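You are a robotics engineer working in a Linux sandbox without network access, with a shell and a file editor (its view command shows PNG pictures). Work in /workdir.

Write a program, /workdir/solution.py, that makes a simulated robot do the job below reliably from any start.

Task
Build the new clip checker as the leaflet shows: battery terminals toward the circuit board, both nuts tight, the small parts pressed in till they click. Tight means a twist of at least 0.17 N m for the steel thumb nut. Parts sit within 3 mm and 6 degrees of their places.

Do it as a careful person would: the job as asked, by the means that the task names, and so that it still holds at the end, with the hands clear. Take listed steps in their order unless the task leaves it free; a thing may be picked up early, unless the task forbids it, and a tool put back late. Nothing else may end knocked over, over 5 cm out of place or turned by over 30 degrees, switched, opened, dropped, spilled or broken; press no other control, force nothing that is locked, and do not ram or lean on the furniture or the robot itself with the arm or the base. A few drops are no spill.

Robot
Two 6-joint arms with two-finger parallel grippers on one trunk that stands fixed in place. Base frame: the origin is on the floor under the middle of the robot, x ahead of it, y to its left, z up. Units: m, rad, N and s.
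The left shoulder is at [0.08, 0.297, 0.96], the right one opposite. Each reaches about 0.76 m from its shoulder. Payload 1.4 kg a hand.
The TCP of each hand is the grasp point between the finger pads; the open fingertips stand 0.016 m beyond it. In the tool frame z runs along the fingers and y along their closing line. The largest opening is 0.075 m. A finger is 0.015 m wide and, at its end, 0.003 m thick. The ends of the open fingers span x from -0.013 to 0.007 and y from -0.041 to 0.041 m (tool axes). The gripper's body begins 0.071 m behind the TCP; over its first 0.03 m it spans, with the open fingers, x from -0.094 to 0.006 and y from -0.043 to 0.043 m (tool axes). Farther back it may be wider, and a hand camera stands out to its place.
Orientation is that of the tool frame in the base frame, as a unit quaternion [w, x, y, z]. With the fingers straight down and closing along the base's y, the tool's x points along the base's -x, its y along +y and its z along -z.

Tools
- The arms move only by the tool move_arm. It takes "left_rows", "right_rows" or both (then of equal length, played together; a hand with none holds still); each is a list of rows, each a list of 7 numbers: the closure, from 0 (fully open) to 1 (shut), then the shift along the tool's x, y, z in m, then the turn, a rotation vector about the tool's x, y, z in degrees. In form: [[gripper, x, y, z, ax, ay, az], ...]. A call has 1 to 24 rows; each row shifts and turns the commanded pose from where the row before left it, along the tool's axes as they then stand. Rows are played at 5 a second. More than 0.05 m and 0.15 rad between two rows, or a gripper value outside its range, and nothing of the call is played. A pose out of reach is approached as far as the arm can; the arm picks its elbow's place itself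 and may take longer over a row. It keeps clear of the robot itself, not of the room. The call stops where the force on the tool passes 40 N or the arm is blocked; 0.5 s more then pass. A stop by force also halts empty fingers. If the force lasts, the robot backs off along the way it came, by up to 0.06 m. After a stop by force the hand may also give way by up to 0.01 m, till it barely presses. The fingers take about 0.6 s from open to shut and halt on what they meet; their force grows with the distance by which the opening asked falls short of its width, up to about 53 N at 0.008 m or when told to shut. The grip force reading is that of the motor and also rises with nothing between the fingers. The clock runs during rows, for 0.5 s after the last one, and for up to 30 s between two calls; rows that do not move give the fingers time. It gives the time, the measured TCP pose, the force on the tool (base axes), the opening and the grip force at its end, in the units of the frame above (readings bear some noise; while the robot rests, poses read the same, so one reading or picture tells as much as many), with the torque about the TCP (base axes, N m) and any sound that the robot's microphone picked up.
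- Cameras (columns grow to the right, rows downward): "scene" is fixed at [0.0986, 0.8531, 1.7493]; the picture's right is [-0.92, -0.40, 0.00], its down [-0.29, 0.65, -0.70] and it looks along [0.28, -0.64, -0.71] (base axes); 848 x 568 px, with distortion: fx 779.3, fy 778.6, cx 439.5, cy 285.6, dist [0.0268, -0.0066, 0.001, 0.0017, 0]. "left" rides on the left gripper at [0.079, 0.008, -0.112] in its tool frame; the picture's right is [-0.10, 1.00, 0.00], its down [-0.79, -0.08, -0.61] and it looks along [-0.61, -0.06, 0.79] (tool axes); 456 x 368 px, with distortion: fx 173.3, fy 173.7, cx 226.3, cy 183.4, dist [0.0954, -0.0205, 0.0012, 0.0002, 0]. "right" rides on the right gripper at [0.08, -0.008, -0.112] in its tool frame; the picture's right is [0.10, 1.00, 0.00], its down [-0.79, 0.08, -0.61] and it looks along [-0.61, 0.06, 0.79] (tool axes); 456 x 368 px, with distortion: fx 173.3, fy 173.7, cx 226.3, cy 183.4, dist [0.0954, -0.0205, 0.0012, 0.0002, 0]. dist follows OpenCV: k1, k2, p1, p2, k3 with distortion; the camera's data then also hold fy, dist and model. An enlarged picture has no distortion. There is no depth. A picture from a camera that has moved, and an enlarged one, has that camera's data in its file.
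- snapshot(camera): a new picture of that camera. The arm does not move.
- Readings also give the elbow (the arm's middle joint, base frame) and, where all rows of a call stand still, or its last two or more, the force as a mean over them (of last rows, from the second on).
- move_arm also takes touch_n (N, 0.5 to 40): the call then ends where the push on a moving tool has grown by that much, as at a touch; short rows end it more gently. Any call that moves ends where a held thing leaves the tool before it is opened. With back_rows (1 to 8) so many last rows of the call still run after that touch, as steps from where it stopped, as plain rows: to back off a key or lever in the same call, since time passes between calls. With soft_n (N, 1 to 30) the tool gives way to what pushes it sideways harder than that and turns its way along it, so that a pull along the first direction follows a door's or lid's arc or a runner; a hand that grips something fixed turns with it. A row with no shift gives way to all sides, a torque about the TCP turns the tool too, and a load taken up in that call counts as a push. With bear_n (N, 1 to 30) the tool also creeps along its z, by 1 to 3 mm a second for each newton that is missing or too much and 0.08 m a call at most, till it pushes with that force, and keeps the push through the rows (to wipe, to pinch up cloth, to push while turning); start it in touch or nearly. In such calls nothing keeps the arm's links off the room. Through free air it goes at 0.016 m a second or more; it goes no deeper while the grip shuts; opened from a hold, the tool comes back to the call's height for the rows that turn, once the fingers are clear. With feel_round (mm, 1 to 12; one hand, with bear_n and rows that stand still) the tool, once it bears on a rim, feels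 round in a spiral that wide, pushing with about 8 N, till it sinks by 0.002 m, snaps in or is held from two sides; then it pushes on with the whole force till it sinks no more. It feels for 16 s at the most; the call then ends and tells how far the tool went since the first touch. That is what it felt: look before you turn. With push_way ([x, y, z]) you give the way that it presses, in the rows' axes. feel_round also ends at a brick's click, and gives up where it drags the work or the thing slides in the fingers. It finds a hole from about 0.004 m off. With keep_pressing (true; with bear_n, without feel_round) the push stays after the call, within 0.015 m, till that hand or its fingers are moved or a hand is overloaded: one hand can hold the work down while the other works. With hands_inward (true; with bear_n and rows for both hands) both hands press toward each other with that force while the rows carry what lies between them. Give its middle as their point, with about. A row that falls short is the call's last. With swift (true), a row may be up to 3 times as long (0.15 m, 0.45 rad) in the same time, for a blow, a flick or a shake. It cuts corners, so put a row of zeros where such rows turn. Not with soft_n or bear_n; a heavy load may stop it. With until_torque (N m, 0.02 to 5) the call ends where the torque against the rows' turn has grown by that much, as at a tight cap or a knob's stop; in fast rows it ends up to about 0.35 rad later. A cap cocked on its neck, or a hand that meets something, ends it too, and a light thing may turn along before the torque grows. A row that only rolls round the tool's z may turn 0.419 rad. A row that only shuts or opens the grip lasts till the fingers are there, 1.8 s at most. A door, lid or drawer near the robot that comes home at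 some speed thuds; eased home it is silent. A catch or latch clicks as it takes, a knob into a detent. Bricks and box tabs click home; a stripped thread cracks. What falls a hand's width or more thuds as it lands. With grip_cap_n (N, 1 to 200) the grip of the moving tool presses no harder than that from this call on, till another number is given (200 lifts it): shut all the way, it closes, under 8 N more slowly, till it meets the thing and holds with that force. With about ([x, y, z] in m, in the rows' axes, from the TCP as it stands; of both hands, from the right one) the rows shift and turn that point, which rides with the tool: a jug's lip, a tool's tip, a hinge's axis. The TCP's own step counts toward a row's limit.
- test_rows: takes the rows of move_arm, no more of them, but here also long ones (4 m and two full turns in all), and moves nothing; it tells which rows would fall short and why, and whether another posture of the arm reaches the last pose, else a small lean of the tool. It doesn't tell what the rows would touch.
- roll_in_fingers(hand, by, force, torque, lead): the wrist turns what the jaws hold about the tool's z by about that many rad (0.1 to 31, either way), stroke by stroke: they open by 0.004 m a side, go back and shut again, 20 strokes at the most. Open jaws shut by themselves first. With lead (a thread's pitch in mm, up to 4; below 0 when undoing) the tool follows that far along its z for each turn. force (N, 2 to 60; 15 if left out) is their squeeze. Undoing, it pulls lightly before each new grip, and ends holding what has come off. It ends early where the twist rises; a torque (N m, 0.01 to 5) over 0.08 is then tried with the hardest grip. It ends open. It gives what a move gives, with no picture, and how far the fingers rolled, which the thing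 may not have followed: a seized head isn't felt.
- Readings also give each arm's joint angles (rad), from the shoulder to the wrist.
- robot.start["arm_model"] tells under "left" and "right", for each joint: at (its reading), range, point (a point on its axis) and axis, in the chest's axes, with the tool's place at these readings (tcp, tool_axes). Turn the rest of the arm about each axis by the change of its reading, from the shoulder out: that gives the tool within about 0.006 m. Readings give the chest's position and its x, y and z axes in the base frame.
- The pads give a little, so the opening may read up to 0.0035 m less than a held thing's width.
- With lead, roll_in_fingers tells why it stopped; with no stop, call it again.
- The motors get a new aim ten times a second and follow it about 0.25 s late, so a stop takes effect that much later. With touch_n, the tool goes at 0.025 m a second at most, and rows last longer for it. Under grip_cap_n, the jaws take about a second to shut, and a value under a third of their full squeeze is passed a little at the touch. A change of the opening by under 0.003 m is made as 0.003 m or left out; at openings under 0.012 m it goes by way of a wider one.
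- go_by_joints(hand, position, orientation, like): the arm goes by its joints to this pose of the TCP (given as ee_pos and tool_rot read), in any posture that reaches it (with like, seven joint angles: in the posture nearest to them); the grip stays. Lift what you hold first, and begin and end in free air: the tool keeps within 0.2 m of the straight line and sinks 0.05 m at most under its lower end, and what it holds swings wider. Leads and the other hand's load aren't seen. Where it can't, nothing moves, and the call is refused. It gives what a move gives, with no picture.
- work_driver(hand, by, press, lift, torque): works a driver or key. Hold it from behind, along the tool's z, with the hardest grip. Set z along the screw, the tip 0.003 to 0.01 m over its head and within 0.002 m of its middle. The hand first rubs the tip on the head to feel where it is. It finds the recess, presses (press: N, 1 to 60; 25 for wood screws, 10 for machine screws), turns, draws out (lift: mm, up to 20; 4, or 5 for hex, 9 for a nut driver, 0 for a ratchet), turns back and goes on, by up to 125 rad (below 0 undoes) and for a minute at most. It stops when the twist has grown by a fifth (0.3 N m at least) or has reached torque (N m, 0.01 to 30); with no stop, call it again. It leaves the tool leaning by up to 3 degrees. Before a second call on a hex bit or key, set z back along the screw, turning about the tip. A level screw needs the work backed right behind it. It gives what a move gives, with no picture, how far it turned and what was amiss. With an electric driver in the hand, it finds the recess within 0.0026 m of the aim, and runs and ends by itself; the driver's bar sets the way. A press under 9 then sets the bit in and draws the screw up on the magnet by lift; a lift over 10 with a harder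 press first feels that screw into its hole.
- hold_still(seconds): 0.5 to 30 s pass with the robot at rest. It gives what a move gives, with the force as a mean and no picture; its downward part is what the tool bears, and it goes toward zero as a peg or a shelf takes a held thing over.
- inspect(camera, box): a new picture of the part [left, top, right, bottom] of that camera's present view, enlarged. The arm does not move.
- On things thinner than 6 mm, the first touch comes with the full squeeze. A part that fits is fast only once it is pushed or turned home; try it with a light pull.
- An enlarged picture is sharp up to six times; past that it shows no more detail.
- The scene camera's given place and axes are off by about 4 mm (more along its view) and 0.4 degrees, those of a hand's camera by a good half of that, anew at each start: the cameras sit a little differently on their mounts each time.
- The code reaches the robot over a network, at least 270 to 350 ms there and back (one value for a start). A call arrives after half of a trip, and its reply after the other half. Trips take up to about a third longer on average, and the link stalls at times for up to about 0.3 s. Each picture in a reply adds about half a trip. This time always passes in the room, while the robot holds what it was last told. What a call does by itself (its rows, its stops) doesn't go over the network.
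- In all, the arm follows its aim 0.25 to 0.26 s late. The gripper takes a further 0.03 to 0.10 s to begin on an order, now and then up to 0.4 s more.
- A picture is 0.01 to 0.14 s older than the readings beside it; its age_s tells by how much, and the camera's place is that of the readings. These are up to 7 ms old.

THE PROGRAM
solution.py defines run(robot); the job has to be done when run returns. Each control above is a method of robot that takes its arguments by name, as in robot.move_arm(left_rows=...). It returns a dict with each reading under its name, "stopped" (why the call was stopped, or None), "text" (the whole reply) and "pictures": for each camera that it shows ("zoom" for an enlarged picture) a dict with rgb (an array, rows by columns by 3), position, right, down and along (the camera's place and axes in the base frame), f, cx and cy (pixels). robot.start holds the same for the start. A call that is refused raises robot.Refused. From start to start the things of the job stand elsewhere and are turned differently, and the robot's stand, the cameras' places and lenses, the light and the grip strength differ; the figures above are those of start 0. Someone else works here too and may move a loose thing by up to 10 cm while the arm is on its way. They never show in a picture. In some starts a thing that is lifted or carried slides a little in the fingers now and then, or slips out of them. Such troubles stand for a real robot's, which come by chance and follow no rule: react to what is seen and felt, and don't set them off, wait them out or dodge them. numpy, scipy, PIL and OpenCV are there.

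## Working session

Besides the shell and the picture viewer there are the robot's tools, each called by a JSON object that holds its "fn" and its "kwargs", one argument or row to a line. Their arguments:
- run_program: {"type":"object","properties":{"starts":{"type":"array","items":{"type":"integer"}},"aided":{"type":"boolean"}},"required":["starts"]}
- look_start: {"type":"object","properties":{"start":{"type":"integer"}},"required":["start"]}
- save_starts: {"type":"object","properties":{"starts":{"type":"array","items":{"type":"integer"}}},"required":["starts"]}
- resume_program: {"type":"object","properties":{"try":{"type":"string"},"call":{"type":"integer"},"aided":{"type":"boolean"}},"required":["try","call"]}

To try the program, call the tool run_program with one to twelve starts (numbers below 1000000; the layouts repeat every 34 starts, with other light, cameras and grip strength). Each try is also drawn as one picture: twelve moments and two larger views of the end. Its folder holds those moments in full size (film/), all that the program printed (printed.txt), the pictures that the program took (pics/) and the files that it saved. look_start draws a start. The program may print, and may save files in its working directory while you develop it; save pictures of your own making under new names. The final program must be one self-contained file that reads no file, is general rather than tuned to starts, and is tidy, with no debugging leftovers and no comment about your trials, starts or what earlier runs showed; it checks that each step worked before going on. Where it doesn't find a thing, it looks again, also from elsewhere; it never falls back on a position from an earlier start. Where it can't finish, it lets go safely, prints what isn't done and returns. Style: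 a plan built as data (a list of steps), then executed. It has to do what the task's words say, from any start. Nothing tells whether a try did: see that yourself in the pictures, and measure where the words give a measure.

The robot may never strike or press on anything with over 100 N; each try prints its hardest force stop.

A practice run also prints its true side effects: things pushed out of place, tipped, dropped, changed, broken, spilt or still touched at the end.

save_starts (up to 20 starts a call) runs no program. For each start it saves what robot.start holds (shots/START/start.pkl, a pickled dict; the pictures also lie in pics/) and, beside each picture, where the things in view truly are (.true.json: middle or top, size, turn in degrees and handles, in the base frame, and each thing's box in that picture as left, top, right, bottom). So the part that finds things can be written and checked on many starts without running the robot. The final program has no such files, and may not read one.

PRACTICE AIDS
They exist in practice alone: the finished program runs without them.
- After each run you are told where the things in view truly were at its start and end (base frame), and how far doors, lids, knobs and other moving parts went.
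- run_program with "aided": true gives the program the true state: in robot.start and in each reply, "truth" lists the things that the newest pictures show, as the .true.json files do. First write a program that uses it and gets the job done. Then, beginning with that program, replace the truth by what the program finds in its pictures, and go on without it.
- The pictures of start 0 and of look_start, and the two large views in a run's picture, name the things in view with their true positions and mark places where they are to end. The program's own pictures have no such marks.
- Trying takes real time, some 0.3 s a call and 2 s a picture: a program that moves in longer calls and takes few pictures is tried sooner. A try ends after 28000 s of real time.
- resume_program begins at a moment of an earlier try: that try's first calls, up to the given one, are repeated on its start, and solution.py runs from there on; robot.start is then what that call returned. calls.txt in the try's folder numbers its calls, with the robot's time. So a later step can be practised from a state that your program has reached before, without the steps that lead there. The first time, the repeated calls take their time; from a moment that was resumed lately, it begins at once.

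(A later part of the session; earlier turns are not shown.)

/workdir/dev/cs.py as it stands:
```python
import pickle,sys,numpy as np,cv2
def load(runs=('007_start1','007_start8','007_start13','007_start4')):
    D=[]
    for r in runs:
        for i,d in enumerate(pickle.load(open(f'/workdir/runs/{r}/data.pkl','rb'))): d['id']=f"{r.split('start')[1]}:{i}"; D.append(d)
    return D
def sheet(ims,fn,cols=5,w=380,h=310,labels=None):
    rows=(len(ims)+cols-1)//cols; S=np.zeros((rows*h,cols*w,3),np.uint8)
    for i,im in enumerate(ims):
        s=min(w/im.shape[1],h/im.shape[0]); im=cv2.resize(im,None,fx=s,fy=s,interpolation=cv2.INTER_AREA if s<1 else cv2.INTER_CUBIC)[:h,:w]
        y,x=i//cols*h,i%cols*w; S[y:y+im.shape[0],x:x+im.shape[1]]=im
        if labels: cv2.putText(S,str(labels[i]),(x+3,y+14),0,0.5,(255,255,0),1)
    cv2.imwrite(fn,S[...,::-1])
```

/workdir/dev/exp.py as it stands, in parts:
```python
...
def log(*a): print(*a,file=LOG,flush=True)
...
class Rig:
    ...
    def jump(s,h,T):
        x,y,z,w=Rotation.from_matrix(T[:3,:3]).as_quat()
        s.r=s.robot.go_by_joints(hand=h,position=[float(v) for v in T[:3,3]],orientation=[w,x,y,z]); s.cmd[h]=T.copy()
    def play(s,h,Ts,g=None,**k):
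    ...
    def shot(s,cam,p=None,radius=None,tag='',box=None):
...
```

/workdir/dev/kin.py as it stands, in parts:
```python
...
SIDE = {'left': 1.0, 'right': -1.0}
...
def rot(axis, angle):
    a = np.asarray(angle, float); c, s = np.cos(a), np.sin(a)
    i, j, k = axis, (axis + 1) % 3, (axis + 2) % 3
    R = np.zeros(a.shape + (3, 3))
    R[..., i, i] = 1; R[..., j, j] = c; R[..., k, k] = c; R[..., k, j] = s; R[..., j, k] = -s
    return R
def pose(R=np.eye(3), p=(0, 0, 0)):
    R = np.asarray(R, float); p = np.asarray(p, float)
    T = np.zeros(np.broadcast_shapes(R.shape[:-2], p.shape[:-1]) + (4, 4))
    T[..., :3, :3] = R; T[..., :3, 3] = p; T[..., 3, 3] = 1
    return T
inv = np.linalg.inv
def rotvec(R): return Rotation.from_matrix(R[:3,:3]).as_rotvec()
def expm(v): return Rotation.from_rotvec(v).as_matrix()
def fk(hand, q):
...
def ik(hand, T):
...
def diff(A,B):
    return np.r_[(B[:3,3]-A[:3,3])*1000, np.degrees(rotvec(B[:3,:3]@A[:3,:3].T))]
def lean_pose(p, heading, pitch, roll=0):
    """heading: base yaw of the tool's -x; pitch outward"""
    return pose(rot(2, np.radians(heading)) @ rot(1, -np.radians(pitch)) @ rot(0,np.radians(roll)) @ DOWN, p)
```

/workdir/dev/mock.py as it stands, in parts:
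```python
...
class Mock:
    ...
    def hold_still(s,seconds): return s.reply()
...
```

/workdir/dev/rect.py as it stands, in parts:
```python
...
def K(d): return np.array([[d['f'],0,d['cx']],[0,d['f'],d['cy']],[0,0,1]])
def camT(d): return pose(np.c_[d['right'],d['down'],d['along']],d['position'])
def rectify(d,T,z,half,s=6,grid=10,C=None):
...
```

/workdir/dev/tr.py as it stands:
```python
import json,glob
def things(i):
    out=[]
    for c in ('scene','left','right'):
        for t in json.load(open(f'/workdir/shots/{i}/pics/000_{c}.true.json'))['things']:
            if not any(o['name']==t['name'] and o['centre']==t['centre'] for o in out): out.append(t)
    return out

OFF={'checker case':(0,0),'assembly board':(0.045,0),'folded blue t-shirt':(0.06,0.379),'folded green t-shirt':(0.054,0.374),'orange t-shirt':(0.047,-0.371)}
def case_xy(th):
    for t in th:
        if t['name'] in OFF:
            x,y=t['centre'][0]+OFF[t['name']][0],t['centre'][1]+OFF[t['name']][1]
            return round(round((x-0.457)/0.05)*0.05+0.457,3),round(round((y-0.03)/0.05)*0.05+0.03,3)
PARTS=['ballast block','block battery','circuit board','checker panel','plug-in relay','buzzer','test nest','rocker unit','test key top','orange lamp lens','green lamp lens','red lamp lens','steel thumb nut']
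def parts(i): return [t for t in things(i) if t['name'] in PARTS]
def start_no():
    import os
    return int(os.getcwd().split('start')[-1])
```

View /workdir/dev/v.png

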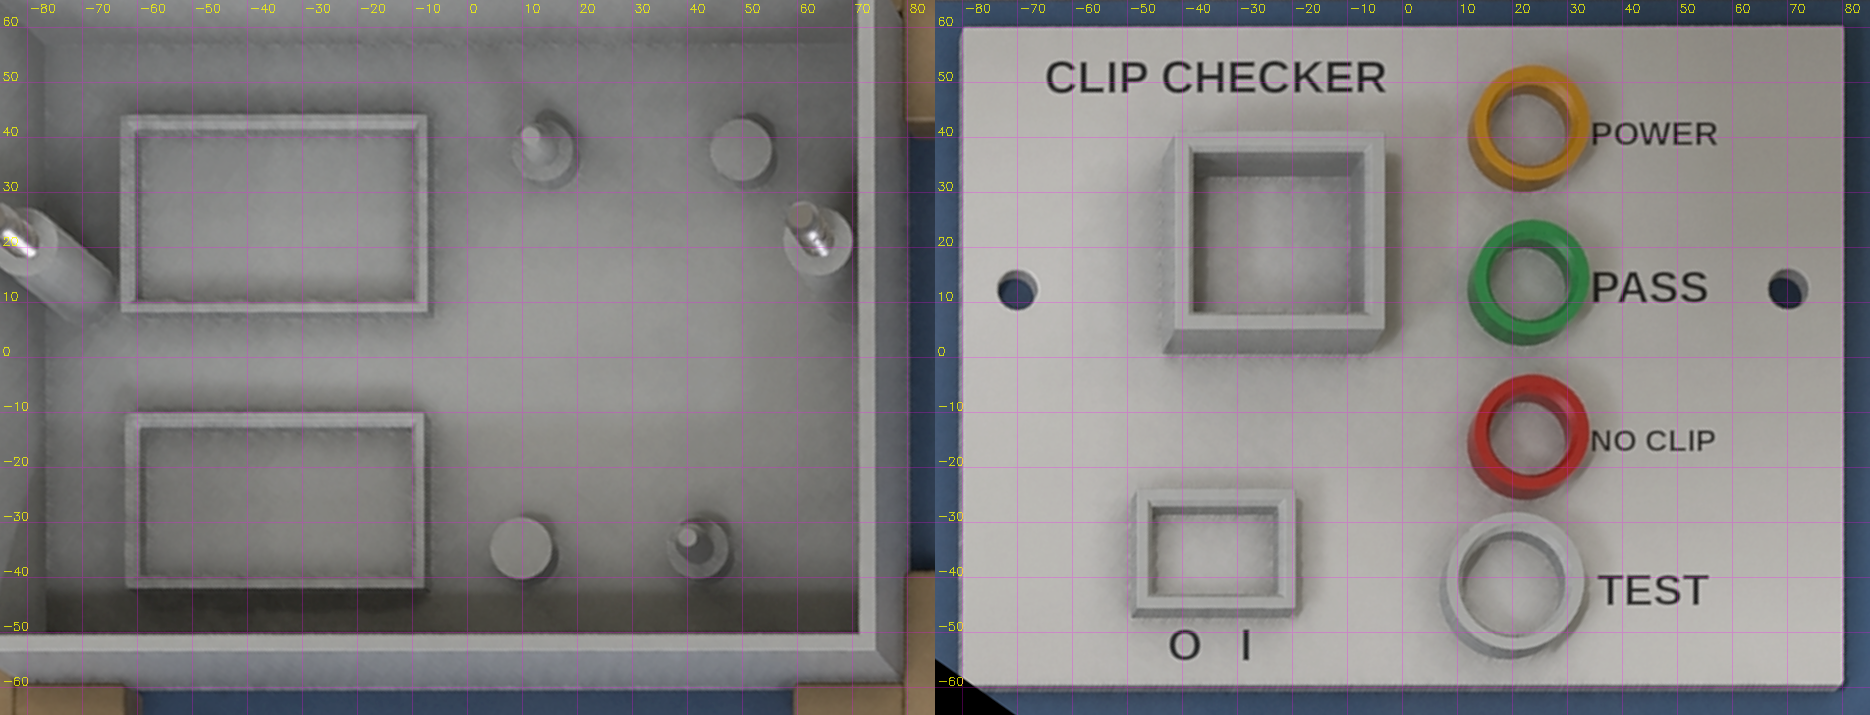

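```bash
cd /workdir; cat > dev/vis.py <<'E'
import cv2
import numpy as np
from kin import *
MM = 1e-3

def move(T, points):
    return points @ T[:3, :3].T + T[:3, 3]

def unit(v):
    return v / np.maximum(np.linalg.norm(v, axis=-1, keepdims=True), 1e-12)

def shift(x=0.0, y=0.0, z=0.0):
    return pose(np.eye(3), (x, y, z))

def turned(profile, x=0, y=0, sides=24):
    """Rings of a round body from (radius, height) pairs in mm, listed from below outward and up."""
    a = np.arange(sides) * 2 * np.pi / sides
    return MM * np.array([np.c_[x + r * np.cos(a), y + r * np.sin(a), z + 0 * a] for r, z in profile])

def boxed(length, width, profile, x=0, y=0):
    """Rings of a box from (inset, height) pairs in mm; an inset of None closes the face."""
    corners = np.array([[1, 1], [-1, 1], [-1, -1], [1, -1]])
    halves = [(0, 0) if inset is None else (length / 2 - inset, width / 2 - inset) for inset, _ in profile]
    return MM * np.array([np.c_[corners * half + (x, y), [z] * 4] for half, (_, z) in zip(halves, profile)])

class Shape:
    """A body made of lofted rings, as faces that hide and edges that can be seen."""

    def __init__(self, *lofts):
        quads, normals, edges = [], [], []
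        for rings in lofts:
            nxt = np.roll(rings, -1, 1)
            quad = np.stack([rings[:-1], nxt[:-1], nxt[1:], rings[1:]], 2)
            n = unit(np.cross(quad[:, :, 2] - quad[:, :, 0], quad[:, :, 3] - quad[:, :, 1]))
            below, above = np.r_[n[:1], n], np.r_[n, n[-1:]]
            border = np.zeros(rings.shape[:2], bool)
            border[[0, -1]] = True
            edges.append(np.concatenate([rings, nxt, below, above, border[..., None]], 2).reshape(-1, 13))
            upright = [rings[:-1], rings[1:], n, np.roll(n, 1, 1), 0 * n[..., :1]]
            edges.append(np.concatenate(upright, 2).reshape(-1, 13))
            quads.append(quad.reshape(-1, 4, 3))
            normals.append(n.reshape(-1, 3))
        self.lofts = lofts
        self.quads, self.normals = np.concatenate(quads), np.concatenate(normals)
        e = np.concatenate(edges)
        bend = np.sum(e[:, 6:9] * e[:, 9:12], 1)
        keep = (np.linalg.norm(e[:, 3:6] - e[:, :3], axis=1) > 1e-5) & ((bend < 0.9999) | (e[:, 12] > 0))
        e, bend = e[keep], bend[keep]
        self.ends, self.sides = e[:, :6].reshape(-1, 2, 3), e[:, 6:12].reshape(-1, 2, 3)
        self.sharp = (bend < 0.9) | (e[:, 12] > 0)
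        self.points = np.unique(self.quads.reshape(-1, 3).round(6), axis=0)
        self.radius = np.linalg.norm(self.points, axis=1).max()

    def front_faces(self, T):
        """The faces that look toward a camera at the origin, in its axes."""
        quads, normals = move(T, self.quads), self.normals @ T[:3, :3].T
        keep = (np.sum(normals * quads[:, 0], 1) < 0) & (quads[:, :, 2].min(1) > 0.004)
        return quads[keep], normals[keep]

def covered(points, faces):
    """Which points (camera axes) lie behind one of the faces."""
    quads, normals = (np.concatenate(part) for part in zip(*faces))
    ray, flat = points[:, :2] / points[:, 2:], quads[..., :2] / quads[..., 2:]
    low, high = flat.min(1), flat.max(1)
    i, j = np.nonzero((ray[:, :1] > low[:, 0]) & (ray[:, :1] < high[:, 0])
                      & (ray[:, 1:] > low[:, 1]) & (ray[:, 1:] < high[:, 1]))
    side, rel = np.roll(flat, -1, 1)[j] - flat[j], ray[i, None] - flat[j]
    inside = (side[..., 0] * rel[..., 1] - side[..., 1] * rel[..., 0] <= 1e-14).all(1)
    behind = np.sum(normals[j] * (points[i] - quads[j, 0]), 1) < -1e-4
    hidden = np.zeros(len(points), bool)
    hidden[i[inside & behind]] = True
    return hidden

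class Picture:
    """An undistorted picture with its camera's pose and its colour gradients."""

    def __init__(self, rgb, f, centre, camera):
        self.rgb, self.f, self.centre, self.camera = rgb, f, np.array(centre, float), camera
        self.size = np.array(rgb.shape[1::-1])
        self.blockers = []
        tone = cv2.GaussianBlur(np.log(rgb.astype(np.float32) + 25), (0, 0), 0.9)
        self.gx, self.gy = (cv2.Sobel(tone, cv2.CV_32F, d, 1 - d, scale=1 / 8) for d in (1, 0))
        self.noise = max(float(np.median(np.sqrt((self.gx ** 2 + self.gy ** 2).sum(2))[::4, ::4])), 0.003)
        self.maps = {}

    def pixels(self, local):
        return local[..., :2] / local[..., 2:] * self.f + self.centre

    def project(self, points):
        return self.pixels(move(inv(self.camera), points))

    def on_level(self, pixel, z):
        ray = np.r_[(np.asarray(pixel) - self.centre) / self.f, 1] @ self.camera[:3, :3].T
        return self.camera[:3, 3] + ray * (z - self.camera[2, 3]) / ray[2]

    def outline(self, shape, T, spacing=4.0, blocked=True):
        """Visible edge points of a shape: own coordinates, pixels, normals and pixels of edge per point."""
        view = inv(self.camera)
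        M = view @ T
        ends = move(M, shape.ends)
        front = np.einsum('eki,ei->ek', shape.sides @ M[:3, :3].T, ends.mean(1)) < 0
        use = np.nonzero(np.where(shape.sharp, front.any(1), front[:, 0] != front[:, 1])
                         & (ends[:, :, 2].min(1) > 0.01))[0]
        flat = self.pixels(ends[use])
        along = flat[:, 1] - flat[:, 0]
        stops = np.r_[0, np.cumsum(np.minimum(np.linalg.norm(along, axis=1), 2000))]
        at = np.arange(spacing / 2, stops[-1], spacing)
        k = np.searchsorted(stops, at) - 1
        t = ((at - stops[k]) / (stops[k + 1] - stops[k]))[:, None]
        own = shape.ends[use[k], 0] * (1 - t) + shape.ends[use[k], 1] * t
        local = move(M, own)
        px = self.pixels(local)
        keep = np.nonzero(((px > 3) & (px < self.size - 4)).all(1))[0]
        faces = [shape.front_faces(M)] + [s.front_faces(view @ B) for s, B in self.blockers if blocked and s is not shape]
        keep = keep[~covered(local[keep], faces)]
        return own[keep], px[keep], unit(along[k[keep]])[:, ::-1] * (1, -1)

    def strength(self, across, lengthwise):
        g = np.maximum(across - 0.7 * lengthwise, 0) ** 2
        return g / (g + (2.5 * self.noise) ** 2)

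    def edges_near(self, px, normal, reach):
        """Offsets and strengths of the picture's edges along each normal."""
        steps = np.arange(-reach - 1, reach + 2)
        tangent = normal[:, ::-1] * (1, -1)
        gx = gy = 0
        for aside in (-1.5, 0, 1.5):
            at = (px[:, None] + steps[:, None] * normal[:, None] + aside * tangent[:, None]).astype(np.float32)
            gx, gy = (g + cv2.remap(src, at, None, cv2.INTER_LINEAR) / 3 for g, src in ((gx, self.gx), (gy, self.gy)))
        nx, ny = normal[:, 0, None, None].astype(np.float32), normal[:, 1, None, None].astype(np.float32)
        across, lengthwise = np.linalg.norm(gx * nx + gy * ny, axis=2), np.linalg.norm(gx * ny - gy * nx, axis=2)
        a, b, c = across[:, :-2], across[:, 1:-1], across[:, 2:]
        value = self.strength(b, lengthwise[:, 1:-1]) * ((b >= a) & (b > c)) * (0.6 + 0.4 * b / (b + 15 * self.noise))
        offset = steps[1:-1] + np.clip((c - a) / np.maximum(4 * b - 2 * a - 2 * c, 1e-9), -0.5, 0.5)
        best = np.argsort(-value, 1)[:, :min(5, reach + 1)]
        return np.take_along_axis(offset, best, 1), np.take_along_axis(value, best, 1)

    def edge_maps(self, cell):
        """Edge strength in eight directions, pooled over cells of so many pixels."""
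        if cell not in self.maps:
            xx, yy, xy = ((a * b).sum(2) for a, b in ((self.gx, self.gx), (self.gy, self.gy), (self.gx, self.gy)))
            maps = []
            for angle in np.arange(8) * np.pi / 8:
                c, s = np.float32(np.cos(angle)), np.float32(np.sin(angle))
                across = np.sqrt(np.maximum(xx * c * c + 2 * xy * c * s + yy * s * s, 0))
                value = self.strength(across, 2.2 * np.sqrt(np.maximum(xx + yy - across ** 2, 0)))
                value = cv2.blur(cv2.dilate(cv2.blur(value, (3, 3)), np.ones((cell + 1 | 1,) * 2)), (cell | 1,) * 2)
                maps.append(value[::cell, ::cell])
            maps = np.array(maps)
            self.maps[cell] = maps - np.array([cv2.blur(m, (15, 15)) for m in maps]) * 0.5
        return self.maps[cell]

    def slide(self, shape, T, reach, cell, count=200):
        """The best shift of a shape's outline within reach (pixels): its worth and the shift."""
        scale = self.f / max((inv(self.camera) @ T)[2, 3], 0.05)
        spacing = max(cell * 1.5, shape.radius * scale * 12 / count)
        _, px, normal = self.outline(shape, T, spacing)
        n = int(reach / cell) + 1
        key = (cell, n)
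        if key not in self.maps:
            self.maps[key] = np.pad(self.edge_maps(cell), ((0, 0), (n, n + 1), (n, n + 1)), constant_values=0.1)
        windows = np.lib.stride_tricks.sliding_window_view(self.maps[key], (2 * n + 1,) * 2, (1, 2))
        way = np.round(np.arctan2(normal[:, 1], normal[:, 0]) / np.pi * 8).astype(int) % 8
        col, row = np.round(px / cell).astype(int).T
        total = (windows[way, row, col].sum(0) - 0.15 * len(px)) * spacing / scale / MM
        row, col = np.unravel_index(np.argmax(total), total.shape)
        return total[row, col], (np.array([col, row]) - n) * cell

def nudge(T, x):
    return pose(expm(x[3:]) @ T[:3, :3], T[:3, 3] + x[:3])

def offset(A, B):
    """The shift and the turn (world axes) that lead from pose A to pose B."""
    return np.r_[B[:3, 3] - A[:3, 3], rotvec(B[:3, :3] @ A[:3, :3].T)]

def jacobian(picture, T, own, normal):
    arm = own @ T[:3, :3].T
    local = move(inv(picture.camera), arm + T[:3, 3])
    ray = local[:, :2] / local[:, 2:]
    g = (np.c_[normal, -np.sum(normal * ray, 1)] * picture.f / local[:, 2:]) @ picture.camera[:3, :3].T
    return picture.pixels(local), np.c_[g, np.cross(arm, g)]

def refine(shape, T, pictures, spread, prior=None, reaches=(10, 5, 3), count=500):
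    """Fit a shape's pose to the edges of pictures; spread is the prior's deviation (m and rad)."""
    prior = T if prior is None else prior
    stiff = np.diag(1 / np.square(spread)) if np.ndim(spread) == 1 else spread
    H = stiff
    for reach in reaches:
        found = []
        for picture in pictures:
            scale = picture.f / max((inv(picture.camera) @ T)[2, 3], 0.05)
            own, px, normal = picture.outline(shape, T, max(3.0, min(shape.radius * scale, 300) * 14 / count))
            if len(own) > 5:
                found.append((picture, own, px, normal) + picture.edges_near(px, normal, reach))
        for sigma in reach * np.array([0.5, 0.4, 0.32, 0.26, 0.22]):
            H, b = stiff.copy(), stiff @ offset(T, prior)
            for picture, own, px, normal, offsets, values in found:
                now, J = jacobian(picture, T, own, normal)
                miss = offsets - np.sum((now - px) * normal, 1)[:, None]
                like = values * np.exp(-0.5 * (miss / sigma) ** 2)
                share = like / (like.sum(1, keepdims=True) + 0.12) / (4 * sigma ** 2)
                H += J.T @ (J * share.sum(1)[:, None])
                b += J.T @ np.sum(share * miss, 1)
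            T = nudge(T, 1.3 * np.linalg.solve(H, b) if sigma > 0.23 * reach else np.linalg.solve(H, b))
    return T, H

def agreement(shape, T, pictures):
    """The share of a shape's visible edges that the pictures show, and their length in mm."""
    seen = total = 0.0
    for picture in pictures:
        scale = picture.f / max((inv(picture.camera) @ T)[2, 3], 0.05)
        spacing = max(2.0, min(shape.radius * scale, 300) / 50)
        _, px, normal = picture.outline(shape, T, spacing)
        if len(px):
            offsets, values = picture.edges_near(px, normal, 3)
            seen += (values * np.exp(-0.5 * (offsets / 1.1) ** 2)).max(1).sum() * spacing / scale / MM
            total += len(px) * spacing / scale / MM
    return seen / max(total, 1e-9), total
E
cat > dev/models.py <<'E'
from vis import *
def case(p):
    g=p.get
    fl=g('floor'); H=g('H')
    L=[boxed(160,120,[(0,0),(0,H),(g('wall'),H),(g('wall'),fl)]) ]
    for n in ('bal','bat'):
        L.append(boxed(g(n+'L'),g(n+'W'),[(0,fl),(0,g('fh')),(g('fw'),g('fh')),(g('fw')+g('fc'),g('fh')-g('fcz')),(g('fw')+g('fc'),fl)],g(n+'x'),g(n+'y')))
    for i in range(4):
        pr=[(g('sr'),fl),(g('sr'),g('sh'))]
        pr+=[(g('pr'),g('sh')),(g('pr'),g('ph1')),(g('pr2'),g('ph2')),(0,g('ph2'))] if i<2 else [(0,g('sh'))]
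        L.append(turned(pr,g(f's{i}x'),g(f's{i}y')))
    for s in (-1,1):
        L.append(turned([(g('postr'),fl),(g('postr'),g('posth')),(g('studr'),g('posth')),(g('studr'),g('studh')-g('studc')),(g('studr')-g('studc'),g('studh')),(0,g('studh'))],s*g('studx'),g('study')))
    return Shape(*L)
CASE=dict(floor=3,H=38,wall=3,balL=55.6,balW=35.6,batL=54.5,batW=32,balx=-35,baly=26,batx=-35,baty=-26,fh=6,fw=1.2,fc=1.0,fcz=1.5,sr=5.5,sh=8,pr=2.8,ph1=12,pr2=1.5,ph2=16,
  s0x=14,s0y=36.5,s1x=42,s1y=-35.5,s2x=50,s2y=36.5,s3x=10,s3y=-35.5,postr=6,posth=38,studr=3,studh=54,studc=0.5,studx=70,study=12)
def socket_round(r,ri,c,cz,z0,h,x,y): return turned([(r,z0),(r,h),(ri+c,h),(ri,h-cz),(ri,z0)],x,y)
def socket_box(L,W,w,c,cz,z0,h,x,y): return boxed(L,W,[(0,z0),(0,h),(w-c,h),(w,h-cz),(w,z0)],x,y)
def panel(p):
    g=p.get; t=g('t')
    L=[boxed(160,120,[(0,0),(0,t),(None,t)])]
    for s in (-1,1): L.append(turned([(g('hr'),t),(g('hr'),0)],s*g('hx'),g('hy')))
    L.append(socket_box(g('nL'),g('nW'),g('nw'),g('c'),g('cz'),t,g('nh'),g('nx'),g('ny')))
    L.append(socket_box(g('rL'),g('rW'),g('rw'),g('c'),g('cz'),t,g('rh'),g('rx'),g('ry')))
    for k in 'abc': L.append(socket_round(g('lr'),g('li'),g('c'),g('cz'),t,g('lh'),g('lx'),g('ly'+k)))
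    L.append(socket_round(g('kr'),g('ki'),g('c'),g('cz'),t,g('kh'),g('kx'),g('ky')))
    return Shape(*L)
PANEL=dict(t=3,hr=3.6,hx=70,hy=12,nL=38,nW=36,nw=3.8,c=1.2,cz=1.5,nh=15,nx=-24,ny=19,rL=29.5,rW=22,rw=3.5,rh=9,rx=-34.5,ry=-36,lr=10.5,li=7.2,lh=9,lx=22,lya=40,lyb=12,lyc=-16,kr=12.5,ki=9.2,kh=9,kx=19.5,ky=-42.5)
E
cat > dev/dv.py <<'E'
import sys;sys.path.insert(0,'/workdir/dev')
from cs import *; from vis import *; import tr
np.set_printoptions(precision=2,suppress=True,linewidth=170)
def pic(d):
    p=Picture(d['rgb'],d['f'],(d['cx'],d['cy']),pose(np.c_[d['right'],d['down'],d['along']],d['position']))
    u,_,v=np.linalg.svd(p.camera[:3,:3]); p.camera[:3,:3]=u@v
    return p
def draw(p,items,s=2,gam=0.75,crop=None):
    im=cv2.resize((255*(p.rgb/255.)**gam).astype(np.uint8),None,fx=s,fy=s,interpolation=cv2.INTER_CUBIC); allpx=[]
    for k,(sh,T) in enumerate(items):
        _,px,n=p.outline(sh,T,3.0); allpx.append(px)
        for x,y in ((px+0.5)*s-0.5).round().astype(int): im[y,x]=[(255,0,255),(255,255,0),(0,255,0)][k%3]
    if crop is not None and len(np.concatenate(allpx)):
        px=np.concatenate(allpx)*s; lo=np.maximum(px.min(0)-crop,0).astype(int); hi=(px.max(0)+crop).astype(int); im=im[lo[1]:hi[1],lo[0]:hi[0]]
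    return im
def search(sh,T0,p,reach,cell,turns):
    best=[]
    for w in turns:
        T=nudge(T0,np.r_[0,0,0,w]); s,d=p.slide(sh,T,reach,cell)
        z=(inv(p.camera)@T)[2,3]; T=nudge(T,np.r_[p.camera[:3,:2]@d*z/p.f,0,0,0]); best.append((s,T))
    return [T for s,T in sorted(best,key=lambda b:-b[0])]
def fitdims(build,P,views,free,iters=4,reach=3,sig=0.8,spread=(.02,.02,.02,.1,.1,.1),dimsig=1.0):
    """views: list of [pictures,T]"""
    P=dict(P); P0=dict(P)
    for it in range(iters):
        sh=build(P); n=len(free); Hs=np.eye(n)/dimsig**2; bs=np.array([P0[k]-P[k] for k in free])/dimsig**2
        alts=[build({**P,k:P[k]+0.01}) for k in free]
        for v in views:
            v[1],_=refine(sh,v[1],v[0],spread,reaches=(reach,3)); T=v[1]
            H=np.zeros((6+n,6+n)); H[:6,:6]=np.diag(1/np.square(spread)); b=np.zeros(6+n)
            for p in v[0]:
                own,px,nm=p.outline(sh,T,3.0)
                if len(own)<5: continue
                A,B=sh.ends[:,0],sh.ends[:,1]; L2=((B-A)**2).sum(1)
                t=np.clip((own@(B-A).T-(A*(B-A)).sum(1))/L2,0,1)
                d2=(own**2).sum(1)[:,None]-2*own@A.T+(A**2).sum(1)-2*t*(own@(B-A).T-(A*(B-A)).sum(1))+t*t*L2
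                e=d2.argmin(1); t=t[np.arange(len(e)),e][:,None]
                off,val=p.edges_near(px,nm,reach); _,J=jacobian(p,T,own,nm)
                Jd=np.array([((J[:,:3]@T[:3,:3])*((a.ends[e,0]*(1-t)+a.ends[e,1]*t)-(A[e]*(1-t)+B[e]*t))).sum(1)/0.01 for a in alts]).T
                J=np.c_[J,Jd]; s=max(sig,reach*0.45*(1-it/iters*1.3))
                like=val*np.exp(-0.5*(off/s)**2); sh_=like/(like.sum(1,keepdims=True)+0.12)/(4*s*s)
                H+=J.T@(J*sh_.sum(1)[:,None]); b+=J.T@(sh_*off).sum(1)
            X=np.linalg.solve(H[:6,:6],np.c_[H[:6,6:],b[:6]]); Hs+=H[6:,6:]-H[6:,:6]@X[:,:-1]; bs+=b[6:]-H[6:,:6]@X[:,-1]
        dx=np.linalg.solve(Hs,bs)
        for k,d in zip(free,dx): P[k]+=1.3*d
    sd=np.sqrt(np.diag(inv(Hs)))
    print(', '.join(f"{k}={P[k]:.2f}"+(f"(?{s:.1f})" if s>0.12 else '') for k,s in zip(free,sd)))
    return P
E
cat > dev/t1.py <<'E'
from dv import *; from models import *; import time
D=load(); sh=case(CASE); views=[]; ims=[]; lab=[]
for d in D:
    if d['tag']!='checker case': continue
    st=int(d['id'].split(':')[0]); T0=pose(rot(2,-np.pi/2),[*tr.case_xy(tr.things(st)),0.75]); p=pic(d); t=time.time()
    turns=[np.radians([a,b,c]) for a in (-3,0,3) for b in (-3,0,3) for c in (-3,0,3)] if d['cam']!='scene' else [np.zeros(3)]
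    c=[]
    for T in search(sh,T0,p,70,3,turns)[:3]:
        T,_=refine(sh,T,[p],(.02,.02,.02,.1,.1,.1)); c.append((agreement(sh,T,[p])[0],T))
    a,T=max(c,key=lambda x:x[0])
    print(d['id'],d['cam'],round(a,2),diff(T0,T),round(time.time()-t,1))
    if a>0.3: views.append([[p],T,d['id']])
    ims.append(draw(p,[(sh,T)],1)); lab.append(d['id'])
pickle.dump(views,open('/tmp/case_views.pkl','wb'))
sheet(ims[:12],'/workdir/dev/v.png',4,456,373,lab)
E
cd dev; python3 t1.py
```

```text
1:14 scene 0.61 [ 6.07 -2.06 -1.49  0.04 -0.46  0.27] 0.1
1:23 left 0.48 [  1.82 -13.78   6.93  -1.98  -2.81  -2.7 ] 0.2
1:25 left 0.5 [  3.86 -17.57   8.61  -4.05  -2.75  -2.98] 0.3
1:27 left 0.47 [  1.27 -15.45  13.48  -2.28  -4.23  -3.09] 0.2
1:29 left 0.45 [  0.44 -14.34  15.33  -2.32  -3.96  -3.13] 0.2
1:49 right 0.5 [-4.11  5.76  5.57  1.63 -0.09 -1.05] 0.2
1:51 right 0.51 [-2.55  3.72  5.89  1.51  0.76 -1.01] 0.2
1:53 right 0.5 [-2.89  4.88  4.57  1.74  0.25 -0.81] 0.2
1:55 right 0.48 [-2.92  5.36  4.69  1.99  0.5  -0.56] 0.2
8:14 scene 0.49 [ 7.23 -2.34  4.   -0.48 -0.58  0.24] 0.1
8:31 left 0.52 [-0.25  2.47 -1.51  0.56  0.72 -1.74] 0.2
8:33 left 0.53 [-1.32 -4.87 -0.64 -0.31  1.29 -1.87] 0.2
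8:35 left 0.5 [ 2.03 -1.65 -2.28  0.19  0.51 -1.99] 0.2
8:37 left 0.51 [ 2.96 -1.91 -2.87  0.41  0.42 -2.  ] 0.2
8:49 right 0.55 [-3.68 -3.41  1.33  0.78  1.41 -0.92] 0.2
8:51 right 0.53 [-2.75 -2.8   0.5   0.96  1.58 -0.69] 0.2
13:14 scene 0.05 [-22.9    9.71  17.79  -0.31  -0.08  -0.55] 0.1
13:25 left 0.51 [  2.08 -17.86   2.07  -2.51  -2.2   -2.3 ] 0.2
13:27 left 0.53 [  1.09 -18.32   6.51  -2.3   -3.4   -2.25] 0.2
13:29 left 0.54 [  0.33 -17.36   7.42  -3.18  -2.83  -2.49] 0.2
13:31 left 0.54 [ -0.54 -17.47  12.2   -2.39  -3.95  -2.32] 0.2
13:53 right 0.46 [-5.93 -3.64 -1.97 -0.22  2.62  0.95] 0.2
13:55 right 0.38 [-5.4   1.23 -0.9   0.76  1.96  2.05] 0.2
13:57 right 0.34 [-5.1  -2.01 -3.08 -0.74  1.86  1.3 ] 0.2
13:59 right 0.32 [-4.57 -2.74 -4.28 -1.07  1.96  1.  ] 0.2
4:14 scene 0.51 [-10.19   7.08  -0.64   0.24   0.03   0.53] 0.1
4:25 left 0.51 [-1.97 -6.76 -0.5  -1.14  1.09  1.99] 0.2
4:27 left 0.51 [ 1.91 -2.49 -0.94 -1.59  0.14  1.84] 0.2
4:29 left 0.52 [-1.68 -6.3  -0.73 -2.05  1.21  1.62] 0.3
4:31 left 0.53 [ 1.31 -6.13 -0.4  -2.47  0.65  0.91] 0.2
4:51 right 0.47 [-0.18  3.15  7.75  0.51 -0.86  3.18] 0.2
4:53 right 0.51 [ 4.16  8.04  8.41  1.31 -0.77  2.92] 0.2
4:55 right 0.5 [ 2.92  5.36  8.07  0.33 -1.74  2.83] 0.2
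4:57 right 0.46 [ 3.37  5.29  8.36  0.09 -2.09  2.49] 0.2
```

View /workdir/dev/v.png

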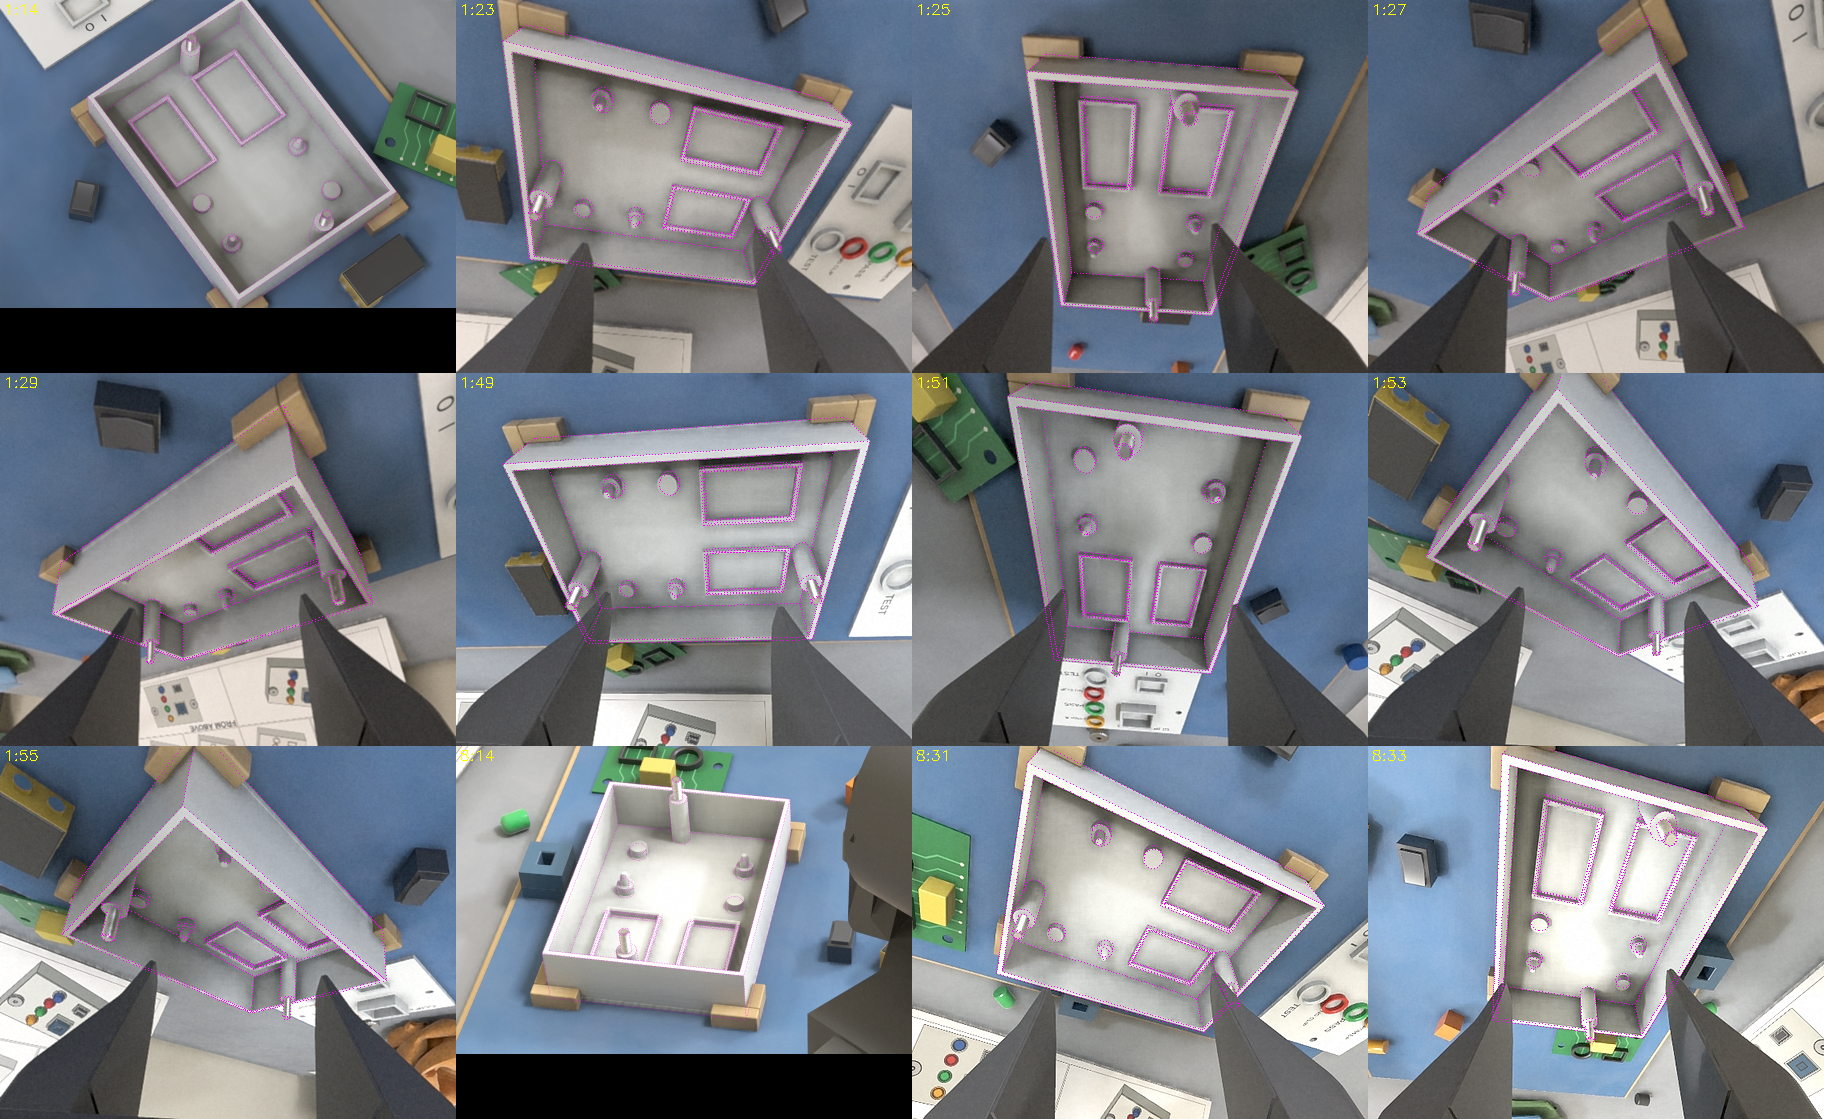

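```bash
cd /workdir
cat > solution.py <<'E'
import sys; sys.path.insert(0,'/workdir/dev')
from exp import *
import tr
def run(robot):
    R=Rig(robot); st=tr.start_no(); rng=np.random.default_rng(st)
    cx,cy=tr.case_xy(tr.things(st)); case=np.array([cx,cy,0.77]); P={t['name']:t for t in tr.parts(st)}
    park={'left':lean_pose([0.22,0.55,1.0],50,0),'right':lean_pose([0.22,-0.55,1.0],-50,0)}
    for h in SIDE: R.jump(h,park[h])
    def jgo(h,B,g=None):
        qa,qb=ik(h,R.cmd[h])[0],ik(h,B)[0]
        for n in range(1,60):
            Ts=fk(h,qa+(qb-qa)*np.arange(n+1)[:,None]/n); D=inv(Ts[:-1])@Ts[1:]
            if np.linalg.norm(D[:,:3,3],axis=1).max()<0.045 and max(np.linalg.norm(rotvec(d)) for d in D)<0.14: break
        R.play(h,list(Ts[1:])+[B],g)
    def ok(h,V):
        C=V@R.mount[h]
        return ik(h,V)[1]>0.08 and V[2,3]>0.86 and C[2,3]>0.89 and C[0,3]>0.24 and C[0,3]<cx+0.1 and V[0,3]<cx+0.08
    def rand(h,p,dist,pitch=(-15,35),aim=(10,25)):
        az=np.degrees(np.arctan2(p[1]-0.3*SIDE[h],p[0]-0.06))
        for k in range(5000):
            V=R.view(h,p,rng.uniform(*dist),az+rng.uniform(-105,105),rng.uniform(*pitch),rng.uniform(-25,25),rng.uniform(*aim))
            if ok(h,V): return V
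    if st==9:
        h='left'; cam=R.pics['scene']['position']; p=np.array([0.34,0.36,0.97]); v=(p-cam)/np.linalg.norm(p-cam)
        z=np.array([0,0,-1.])-v*(-v[2]); z/=np.linalg.norm(z); y=-v
        for a,g in ((0,0),(0,1),(-90,0),(-90,0.7),(-90,1),(90,0.5),(-45,0.5)):
            V=pose(np.c_[np.cross(y,z),y,z]@rot(2,np.radians(a)),p)
            if ik(h,V)[1]<0: log('skip',a); continue
            jgo(h,V,g); R.r=robot.hold_still(seconds=1)
            R.shot('scene',p-z*0.025,0.04,'finger'); R.shot('scene',p-z*0.13,0.17,'hand')
            R.shot(h,tag='tips',box=[150,110,302,234])
        jgo(h,park[h],0)
    for h in SIDE:
        Vs=[rand(h,case,(0.2,0.33)) for i in range(26)]
        cur=ik(h,R.cmd[h])[0]; n=0
        while Vs:
            i=int(np.argmin([np.abs(ik(h,V)[0]-cur).max() for V in Vs])); V=Vs.pop(i); cur=ik(h,V)[0]
            jgo(h,V); R.shot(h,case,0.1,'cal'); n+=1
            if n%9==0:
                for s in (1,-1):
                    R.play(h,[fk(h,cur+s*0.035)]*2+[V]*3); R.shot(h,case,0.1,'play')
                R.play(h,[fk(h,cur+np.array([.5,1,1,1,.5,.5])*a*(-1)**k) for k,a in enumerate(np.linspace(0.018,0.004,8)) for j in (0,1)]+[V]*2); R.shot(h,case,0.1,'dither')
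        if h=='left' or st==9:
          for name,c,offs in (('case',case,[(a,b) for a in(-.028,.028) for b in (-.045,.045)]),('panel',np.array(P['checker panel']['centre']),[(a,b) for a in(-.035,.035) for b in (-.03,.03)]),('board',np.array(P['circuit board']['centre']),[(0,0)])):
            for i in range(2 if name!='board' else 4):
                V=rand(h,c,(0.18,0.23),aim=(8,16))
                if V is None: break
                jgo(h,V); R.r=robot.hold_still(seconds=1); R.shot(h,c,0.1,name+'_wide')
                for o in offs: R.shot(h,c+np.r_[o,0],0.042,name+'_tile')
        jgo(h,park[h])
E
python3 dev/mock.py 9 4 2>&1 | tail; cat /tmp/mock_start9/log.txt
```

```text
9 calls 99 rows 550 pics 113
4 calls 84 rows 504 pics 92
skip 0
skip 0
skip -90
skip -90
skip -90
skip -45
```

```bash
cd /workdir; python3 - <<'E'
s=open('solution.py').read()
s=s.replace("""            if ik(h,V)[1]<0: log('skip',a); continue
""","""            V=max((pose(expm(v*b)@V[:3,:3]@rot(2,c),p) for b in np.radians(np.arange(-60,61,10)) for c in ((0,np.pi) if a in (0,-45) else (0,))),key=lambda V:min(ik(h,V)[1],0.3)); z2=V[:3,2]
            if ik(h,V)[1]<0.03: log('skip',a); continue
""").replace("p-z*0.025","p-z2*0.025").replace("p-z*0.13","p-z2*0.13").replace("[0.34,0.36,0.97]","[0.36,0.25,0.93]")
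open('solution.py','w').write(s)
E
rm /tmp/mock_start9/log.txt; python3 dev/mock.py 9 2>&1 | tail; cat /tmp/mock_start9/log.txt
```

```text
9 calls 111 rows 603 pics 131
```

{"fn": "run_program", "kwargs": {
  "starts": [9,4,1]
}}

```text
start 9: the program ran to its end; ended at 301 s after 242 calls; force stops 0; side effects: none; picture: runs/008_start9/film.png
truly, at the start (base frame, m): ballast block middle [0.405, -0.092, 0.758], turned 124.0 degrees; block battery middle [0.517, 0.007, 0.758], turned -46.0 degrees; circuit board middle [0.634, -0.007, 0.756], turned 99.0 degrees; checker panel middle [0.566, 0.33, 0.757], turned -148.0 degrees; plug-in relay middle [0.401, 0.131, 0.759], turned 43.0 degrees; buzzer middle [0.611, 0.175, 0.758], turned 75.0 degrees; test nest middle [0.32, 0.107, 0.761], turned 26.0 degrees; rocker unit middle [0.284, -0.102, 0.749], turned -3.0 degrees; test key top middle [0.421, 0.376, 0.758], turned -31.0 degrees; orange lamp lens middle [0.61, 0.127, 0.757], turned -32.0 degrees; green lamp lens middle [0.556, -0.053, 0.757], turned 123.0 degrees; red lamp lens middle [0.393, 0.029, 0.757], turned 13.0 degrees; steel thumb nut middle [0.322, 0.349, 0.757], turned -155.0 degrees; steel thumb nut middle [0.407, 0.202, 0.757], turned -66.0 degrees; assembly board middle [0.462, 0.13, 0.751], turned -90.0 degrees; folded blue t-shirt middle [0.447, -0.249, 0.77], turned -89.0 degrees
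truly, at the end (base frame, m): ballast block middle [0.405, -0.092, 0.758], turned 124.0 degrees; block battery middle [0.517, 0.007, 0.758], turned -46.0 degrees; circuit board middle [0.634, -0.007, 0.756], turned 99.0 degrees; checker panel middle [0.566, 0.33, 0.757], turned -148.0 degrees; plug-in relay middle [0.401, 0.131, 0.759], turned 43.0 degrees; buzzer middle [0.611, 0.175, 0.758], turned 75.0 degrees; test nest middle [0.32, 0.107, 0.761], turned 26.0 degrees; rocker unit middle [0.284, -0.102, 0.749], turned -3.0 degrees; test key top middle [0.421, 0.376, 0.758], turned -31.0 degrees; orange lamp lens middle [0.61, 0.127, 0.757], turned -32.0 degrees; green lamp lens middle [0.556, -0.053, 0.757], turned 123.0 degrees; red lamp lens middle [0.393, 0.029, 0.757], turned 13.0 degrees; steel thumb nut middle [0.322, 0.349, 0.757], turned -155.0 degrees; steel thumb nut middle [0.407, 0.202, 0.757], turned -66.0 degrees; orange t-shirt middle [0.461, 0.501, 0.77], its own corners (two of the hem, then the upper outer ends) [[0.407, 0.483, 0.741], [0.419, 0.546, 0.741], [0.448, 0.597, 0.741], [0.507, 0.479, 0.745]], the middle of its top edge [0.45, 0.554, 0.771], 21% lying open; sample box lid flap middle [0.452, 0.691, 0.741], turned to 0.0 degrees (shut 90.0, open 0.0)
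truly, parts that move: sample box lid flap turns from 90 (shut) to 0 (open) degrees: 0 at the start, 0 to 0 on the way, 0 at the end

start 4: the program ran to its end; ended at 237 s after 176 calls; force stops 0; side effects: none; picture: runs/008_start4/film.png
truly, at the start (base frame, m): ballast block middle [0.536, -0.11, 0.748], turned 94.0 degrees; block battery middle [0.363, -0.13, 0.758], turned -98.0 degrees; circuit board middle [0.447, -0.058, 0.759], turned -90.0 degrees; checker panel middle [0.442, 0.24, 0.757], turned -174.0 degrees; plug-in relay middle [0.193, 0.181, 0.749], turned 176.0 degrees; buzzer middle [0.221, -0.142, 0.758], turned -76.0 degrees; test nest middle [0.237, 0.344, 0.757], turned 105.0 degrees; rocker unit middle [0.54, 0.082, 0.751], turned 16.0 degrees; test key top middle [0.301, -0.136, 0.758], turned -93.0 degrees; orange lamp lens middle [0.225, 0.115, 0.757], turned 144.0 degrees; green lamp lens middle [0.197, 0.24, 0.749], turned 19.0 degrees; red lamp lens middle [0.577, 0.058, 0.747], turned -140.0 degrees; steel thumb nut middle [0.285, 0.15, 0.757], turned 65.0 degrees; steel thumb nut middle [0.265, -0.042, 0.757], turned -42.0 degrees; assembly board middle [0.362, 0.08, 0.751], turned -90.0 degrees; checker case middle [0.407, 0.08, 0.777], turned -90.0 degrees
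truly, at the end (base frame, m): ballast block middle [0.536, -0.11, 0.748], turned 94.0 degrees; block battery middle [0.363, -0.13, 0.758], turned -98.0 degrees; circuit board middle [0.447, -0.058, 0.759], turned -90.0 degrees; checker panel middle [0.442, 0.24, 0.757], turned -174.0 degrees; plug-in relay middle [0.193, 0.181, 0.749], turned 176.0 degrees; test nest middle [0.237, 0.344, 0.757], turned 105.0 degrees; rocker unit middle [0.54, 0.082, 0.751], turned 16.0 degrees; test key top middle [0.301, -0.136, 0.758], turned -93.0 degrees; orange lamp lens middle [0.225, 0.115, 0.757], turned 144.0 degrees; green lamp lens middle [0.197, 0.24, 0.749], turned 19.0 degrees; red lamp lens middle [0.577, 0.058, 0.747], turned -140.0 degrees; steel thumb nut middle [0.285, 0.15, 0.757], turned 65.0 degrees; steel thumb nut middle [0.265, -0.042, 0.757], turned -42.0 degrees; orange t-shirt middle [0.361, 0.451, 0.77], its own corners (two of the hem, then the upper outer ends) [[0.307, 0.433, 0.741], [0.319, 0.496, 0.741], [0.348, 0.547, 0.741], [0.407, 0.429, 0.745]], the middle of its top edge [0.35, 0.504, 0.771], 21% lying open; sample box lid flap middle [0.352, 0.641, 0.741], turned to 0.0 degrees (shut 90.0, open 0.0); sample box right lid wing middle [0.252, 0.733, 0.741], turned to 0.0 degrees (shut 90.0, open 0.0)
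truly, parts that move: sample box lid flap turns from 90 (shut) to 0 (open) degrees: 0 at the start, 0 to 0 on the way, 0 at the end; sample box right lid wing turns from 90 (shut) to 0 (open) degrees: 0 at the start, 0 to 0 on the way, 0 at the end

start 1: the program ran to its end; ended at 243 s after 180 calls; force stops 0; side effects: none; picture: runs/008_start1/film.png
truly, at the start (base frame, m): ballast block middle [0.239, -0.073, 0.753], turned 37.0 degrees; block battery middle [0.485, -0.082, 0.758], turned -179.0 degrees; circuit board middle [0.578, -0.037, 0.757], turned 34.0 degrees; checker panel middle [0.472, 0.213, 0.757], turned 0.0 degrees; plug-in relay middle [0.519, -0.195, 0.759], turned -10.0 degrees; buzzer middle [0.353, -0.129, 0.758], turned 144.0 degrees; test nest middle [0.297, 0.199, 0.761], turned 92.0 degrees; rocker unit middle [0.361, 0.063, 0.759], turned -136.0 degrees; test key top middle [0.268, 0.107, 0.758], turned -20.0 degrees; orange lamp lens middle [0.283, -0.145, 0.757], turned 151.0 degrees; green lamp lens middle [0.584, -0.252, 0.747], turned 131.0 degrees; red lamp lens middle [0.398, -0.167, 0.757], turned -23.0 degrees; steel thumb nut middle [0.491, 0.299, 0.747], turned 174.0 degrees; steel thumb nut middle [0.346, 0.171, 0.757], turned 126.0 degrees; folded blue t-shirt middle [0.397, -0.349, 0.77], turned -89.0 degrees; folded green t-shirt middle [0.403, -0.344, 0.75], turned -91.0 degrees
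truly, at the end (base frame, m): ballast block middle [0.239, -0.073, 0.753], turned 37.0 degrees; block battery middle [0.485, -0.082, 0.758], turned -179.0 degrees; circuit board middle [0.578, -0.037, 0.757], turned 34.0 degrees; checker panel middle [0.472, 0.213, 0.757], turned 0.0 degrees; plug-in relay middle [0.519, -0.195, 0.759], turned -10.0 degrees; buzzer middle [0.353, -0.129, 0.758], turned 144.0 degrees; test nest middle [0.297, 0.199, 0.761], turned 92.0 degrees; rocker unit middle [0.361, 0.063, 0.759], turned -136.0 degrees; test key top middle [0.268, 0.107, 0.758], turned -20.0 degrees; orange lamp lens middle [0.283, -0.145, 0.757], turned 151.0 degrees; green lamp lens middle [0.584, -0.252, 0.747], turned 131.0 degrees; red lamp lens middle [0.398, -0.167, 0.757], turned -23.0 degrees; steel thumb nut middle [0.491, 0.299, 0.747], turned 174.0 degrees; steel thumb nut middle [0.346, 0.171, 0.757], turned 126.0 degrees; sample box right lid wing middle [0.302, 0.683, 0.741], turned to 0.0 degrees (shut 90.0, open 0.0); sample box lid flap middle [0.402, 0.591, 0.741], turned to 0.0 degrees (shut 90.0, open 0.0)
truly, parts that move: sample box lid flap turns from 90 (shut) to 0 (open) degrees: 0 at the start, 0 to 0 on the way, 0 at the end; sample box right lid wing turns from 90 (shut) to 0 (open) degrees: 0 at the start, 0 to 0 on the way, 0 at the end
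```

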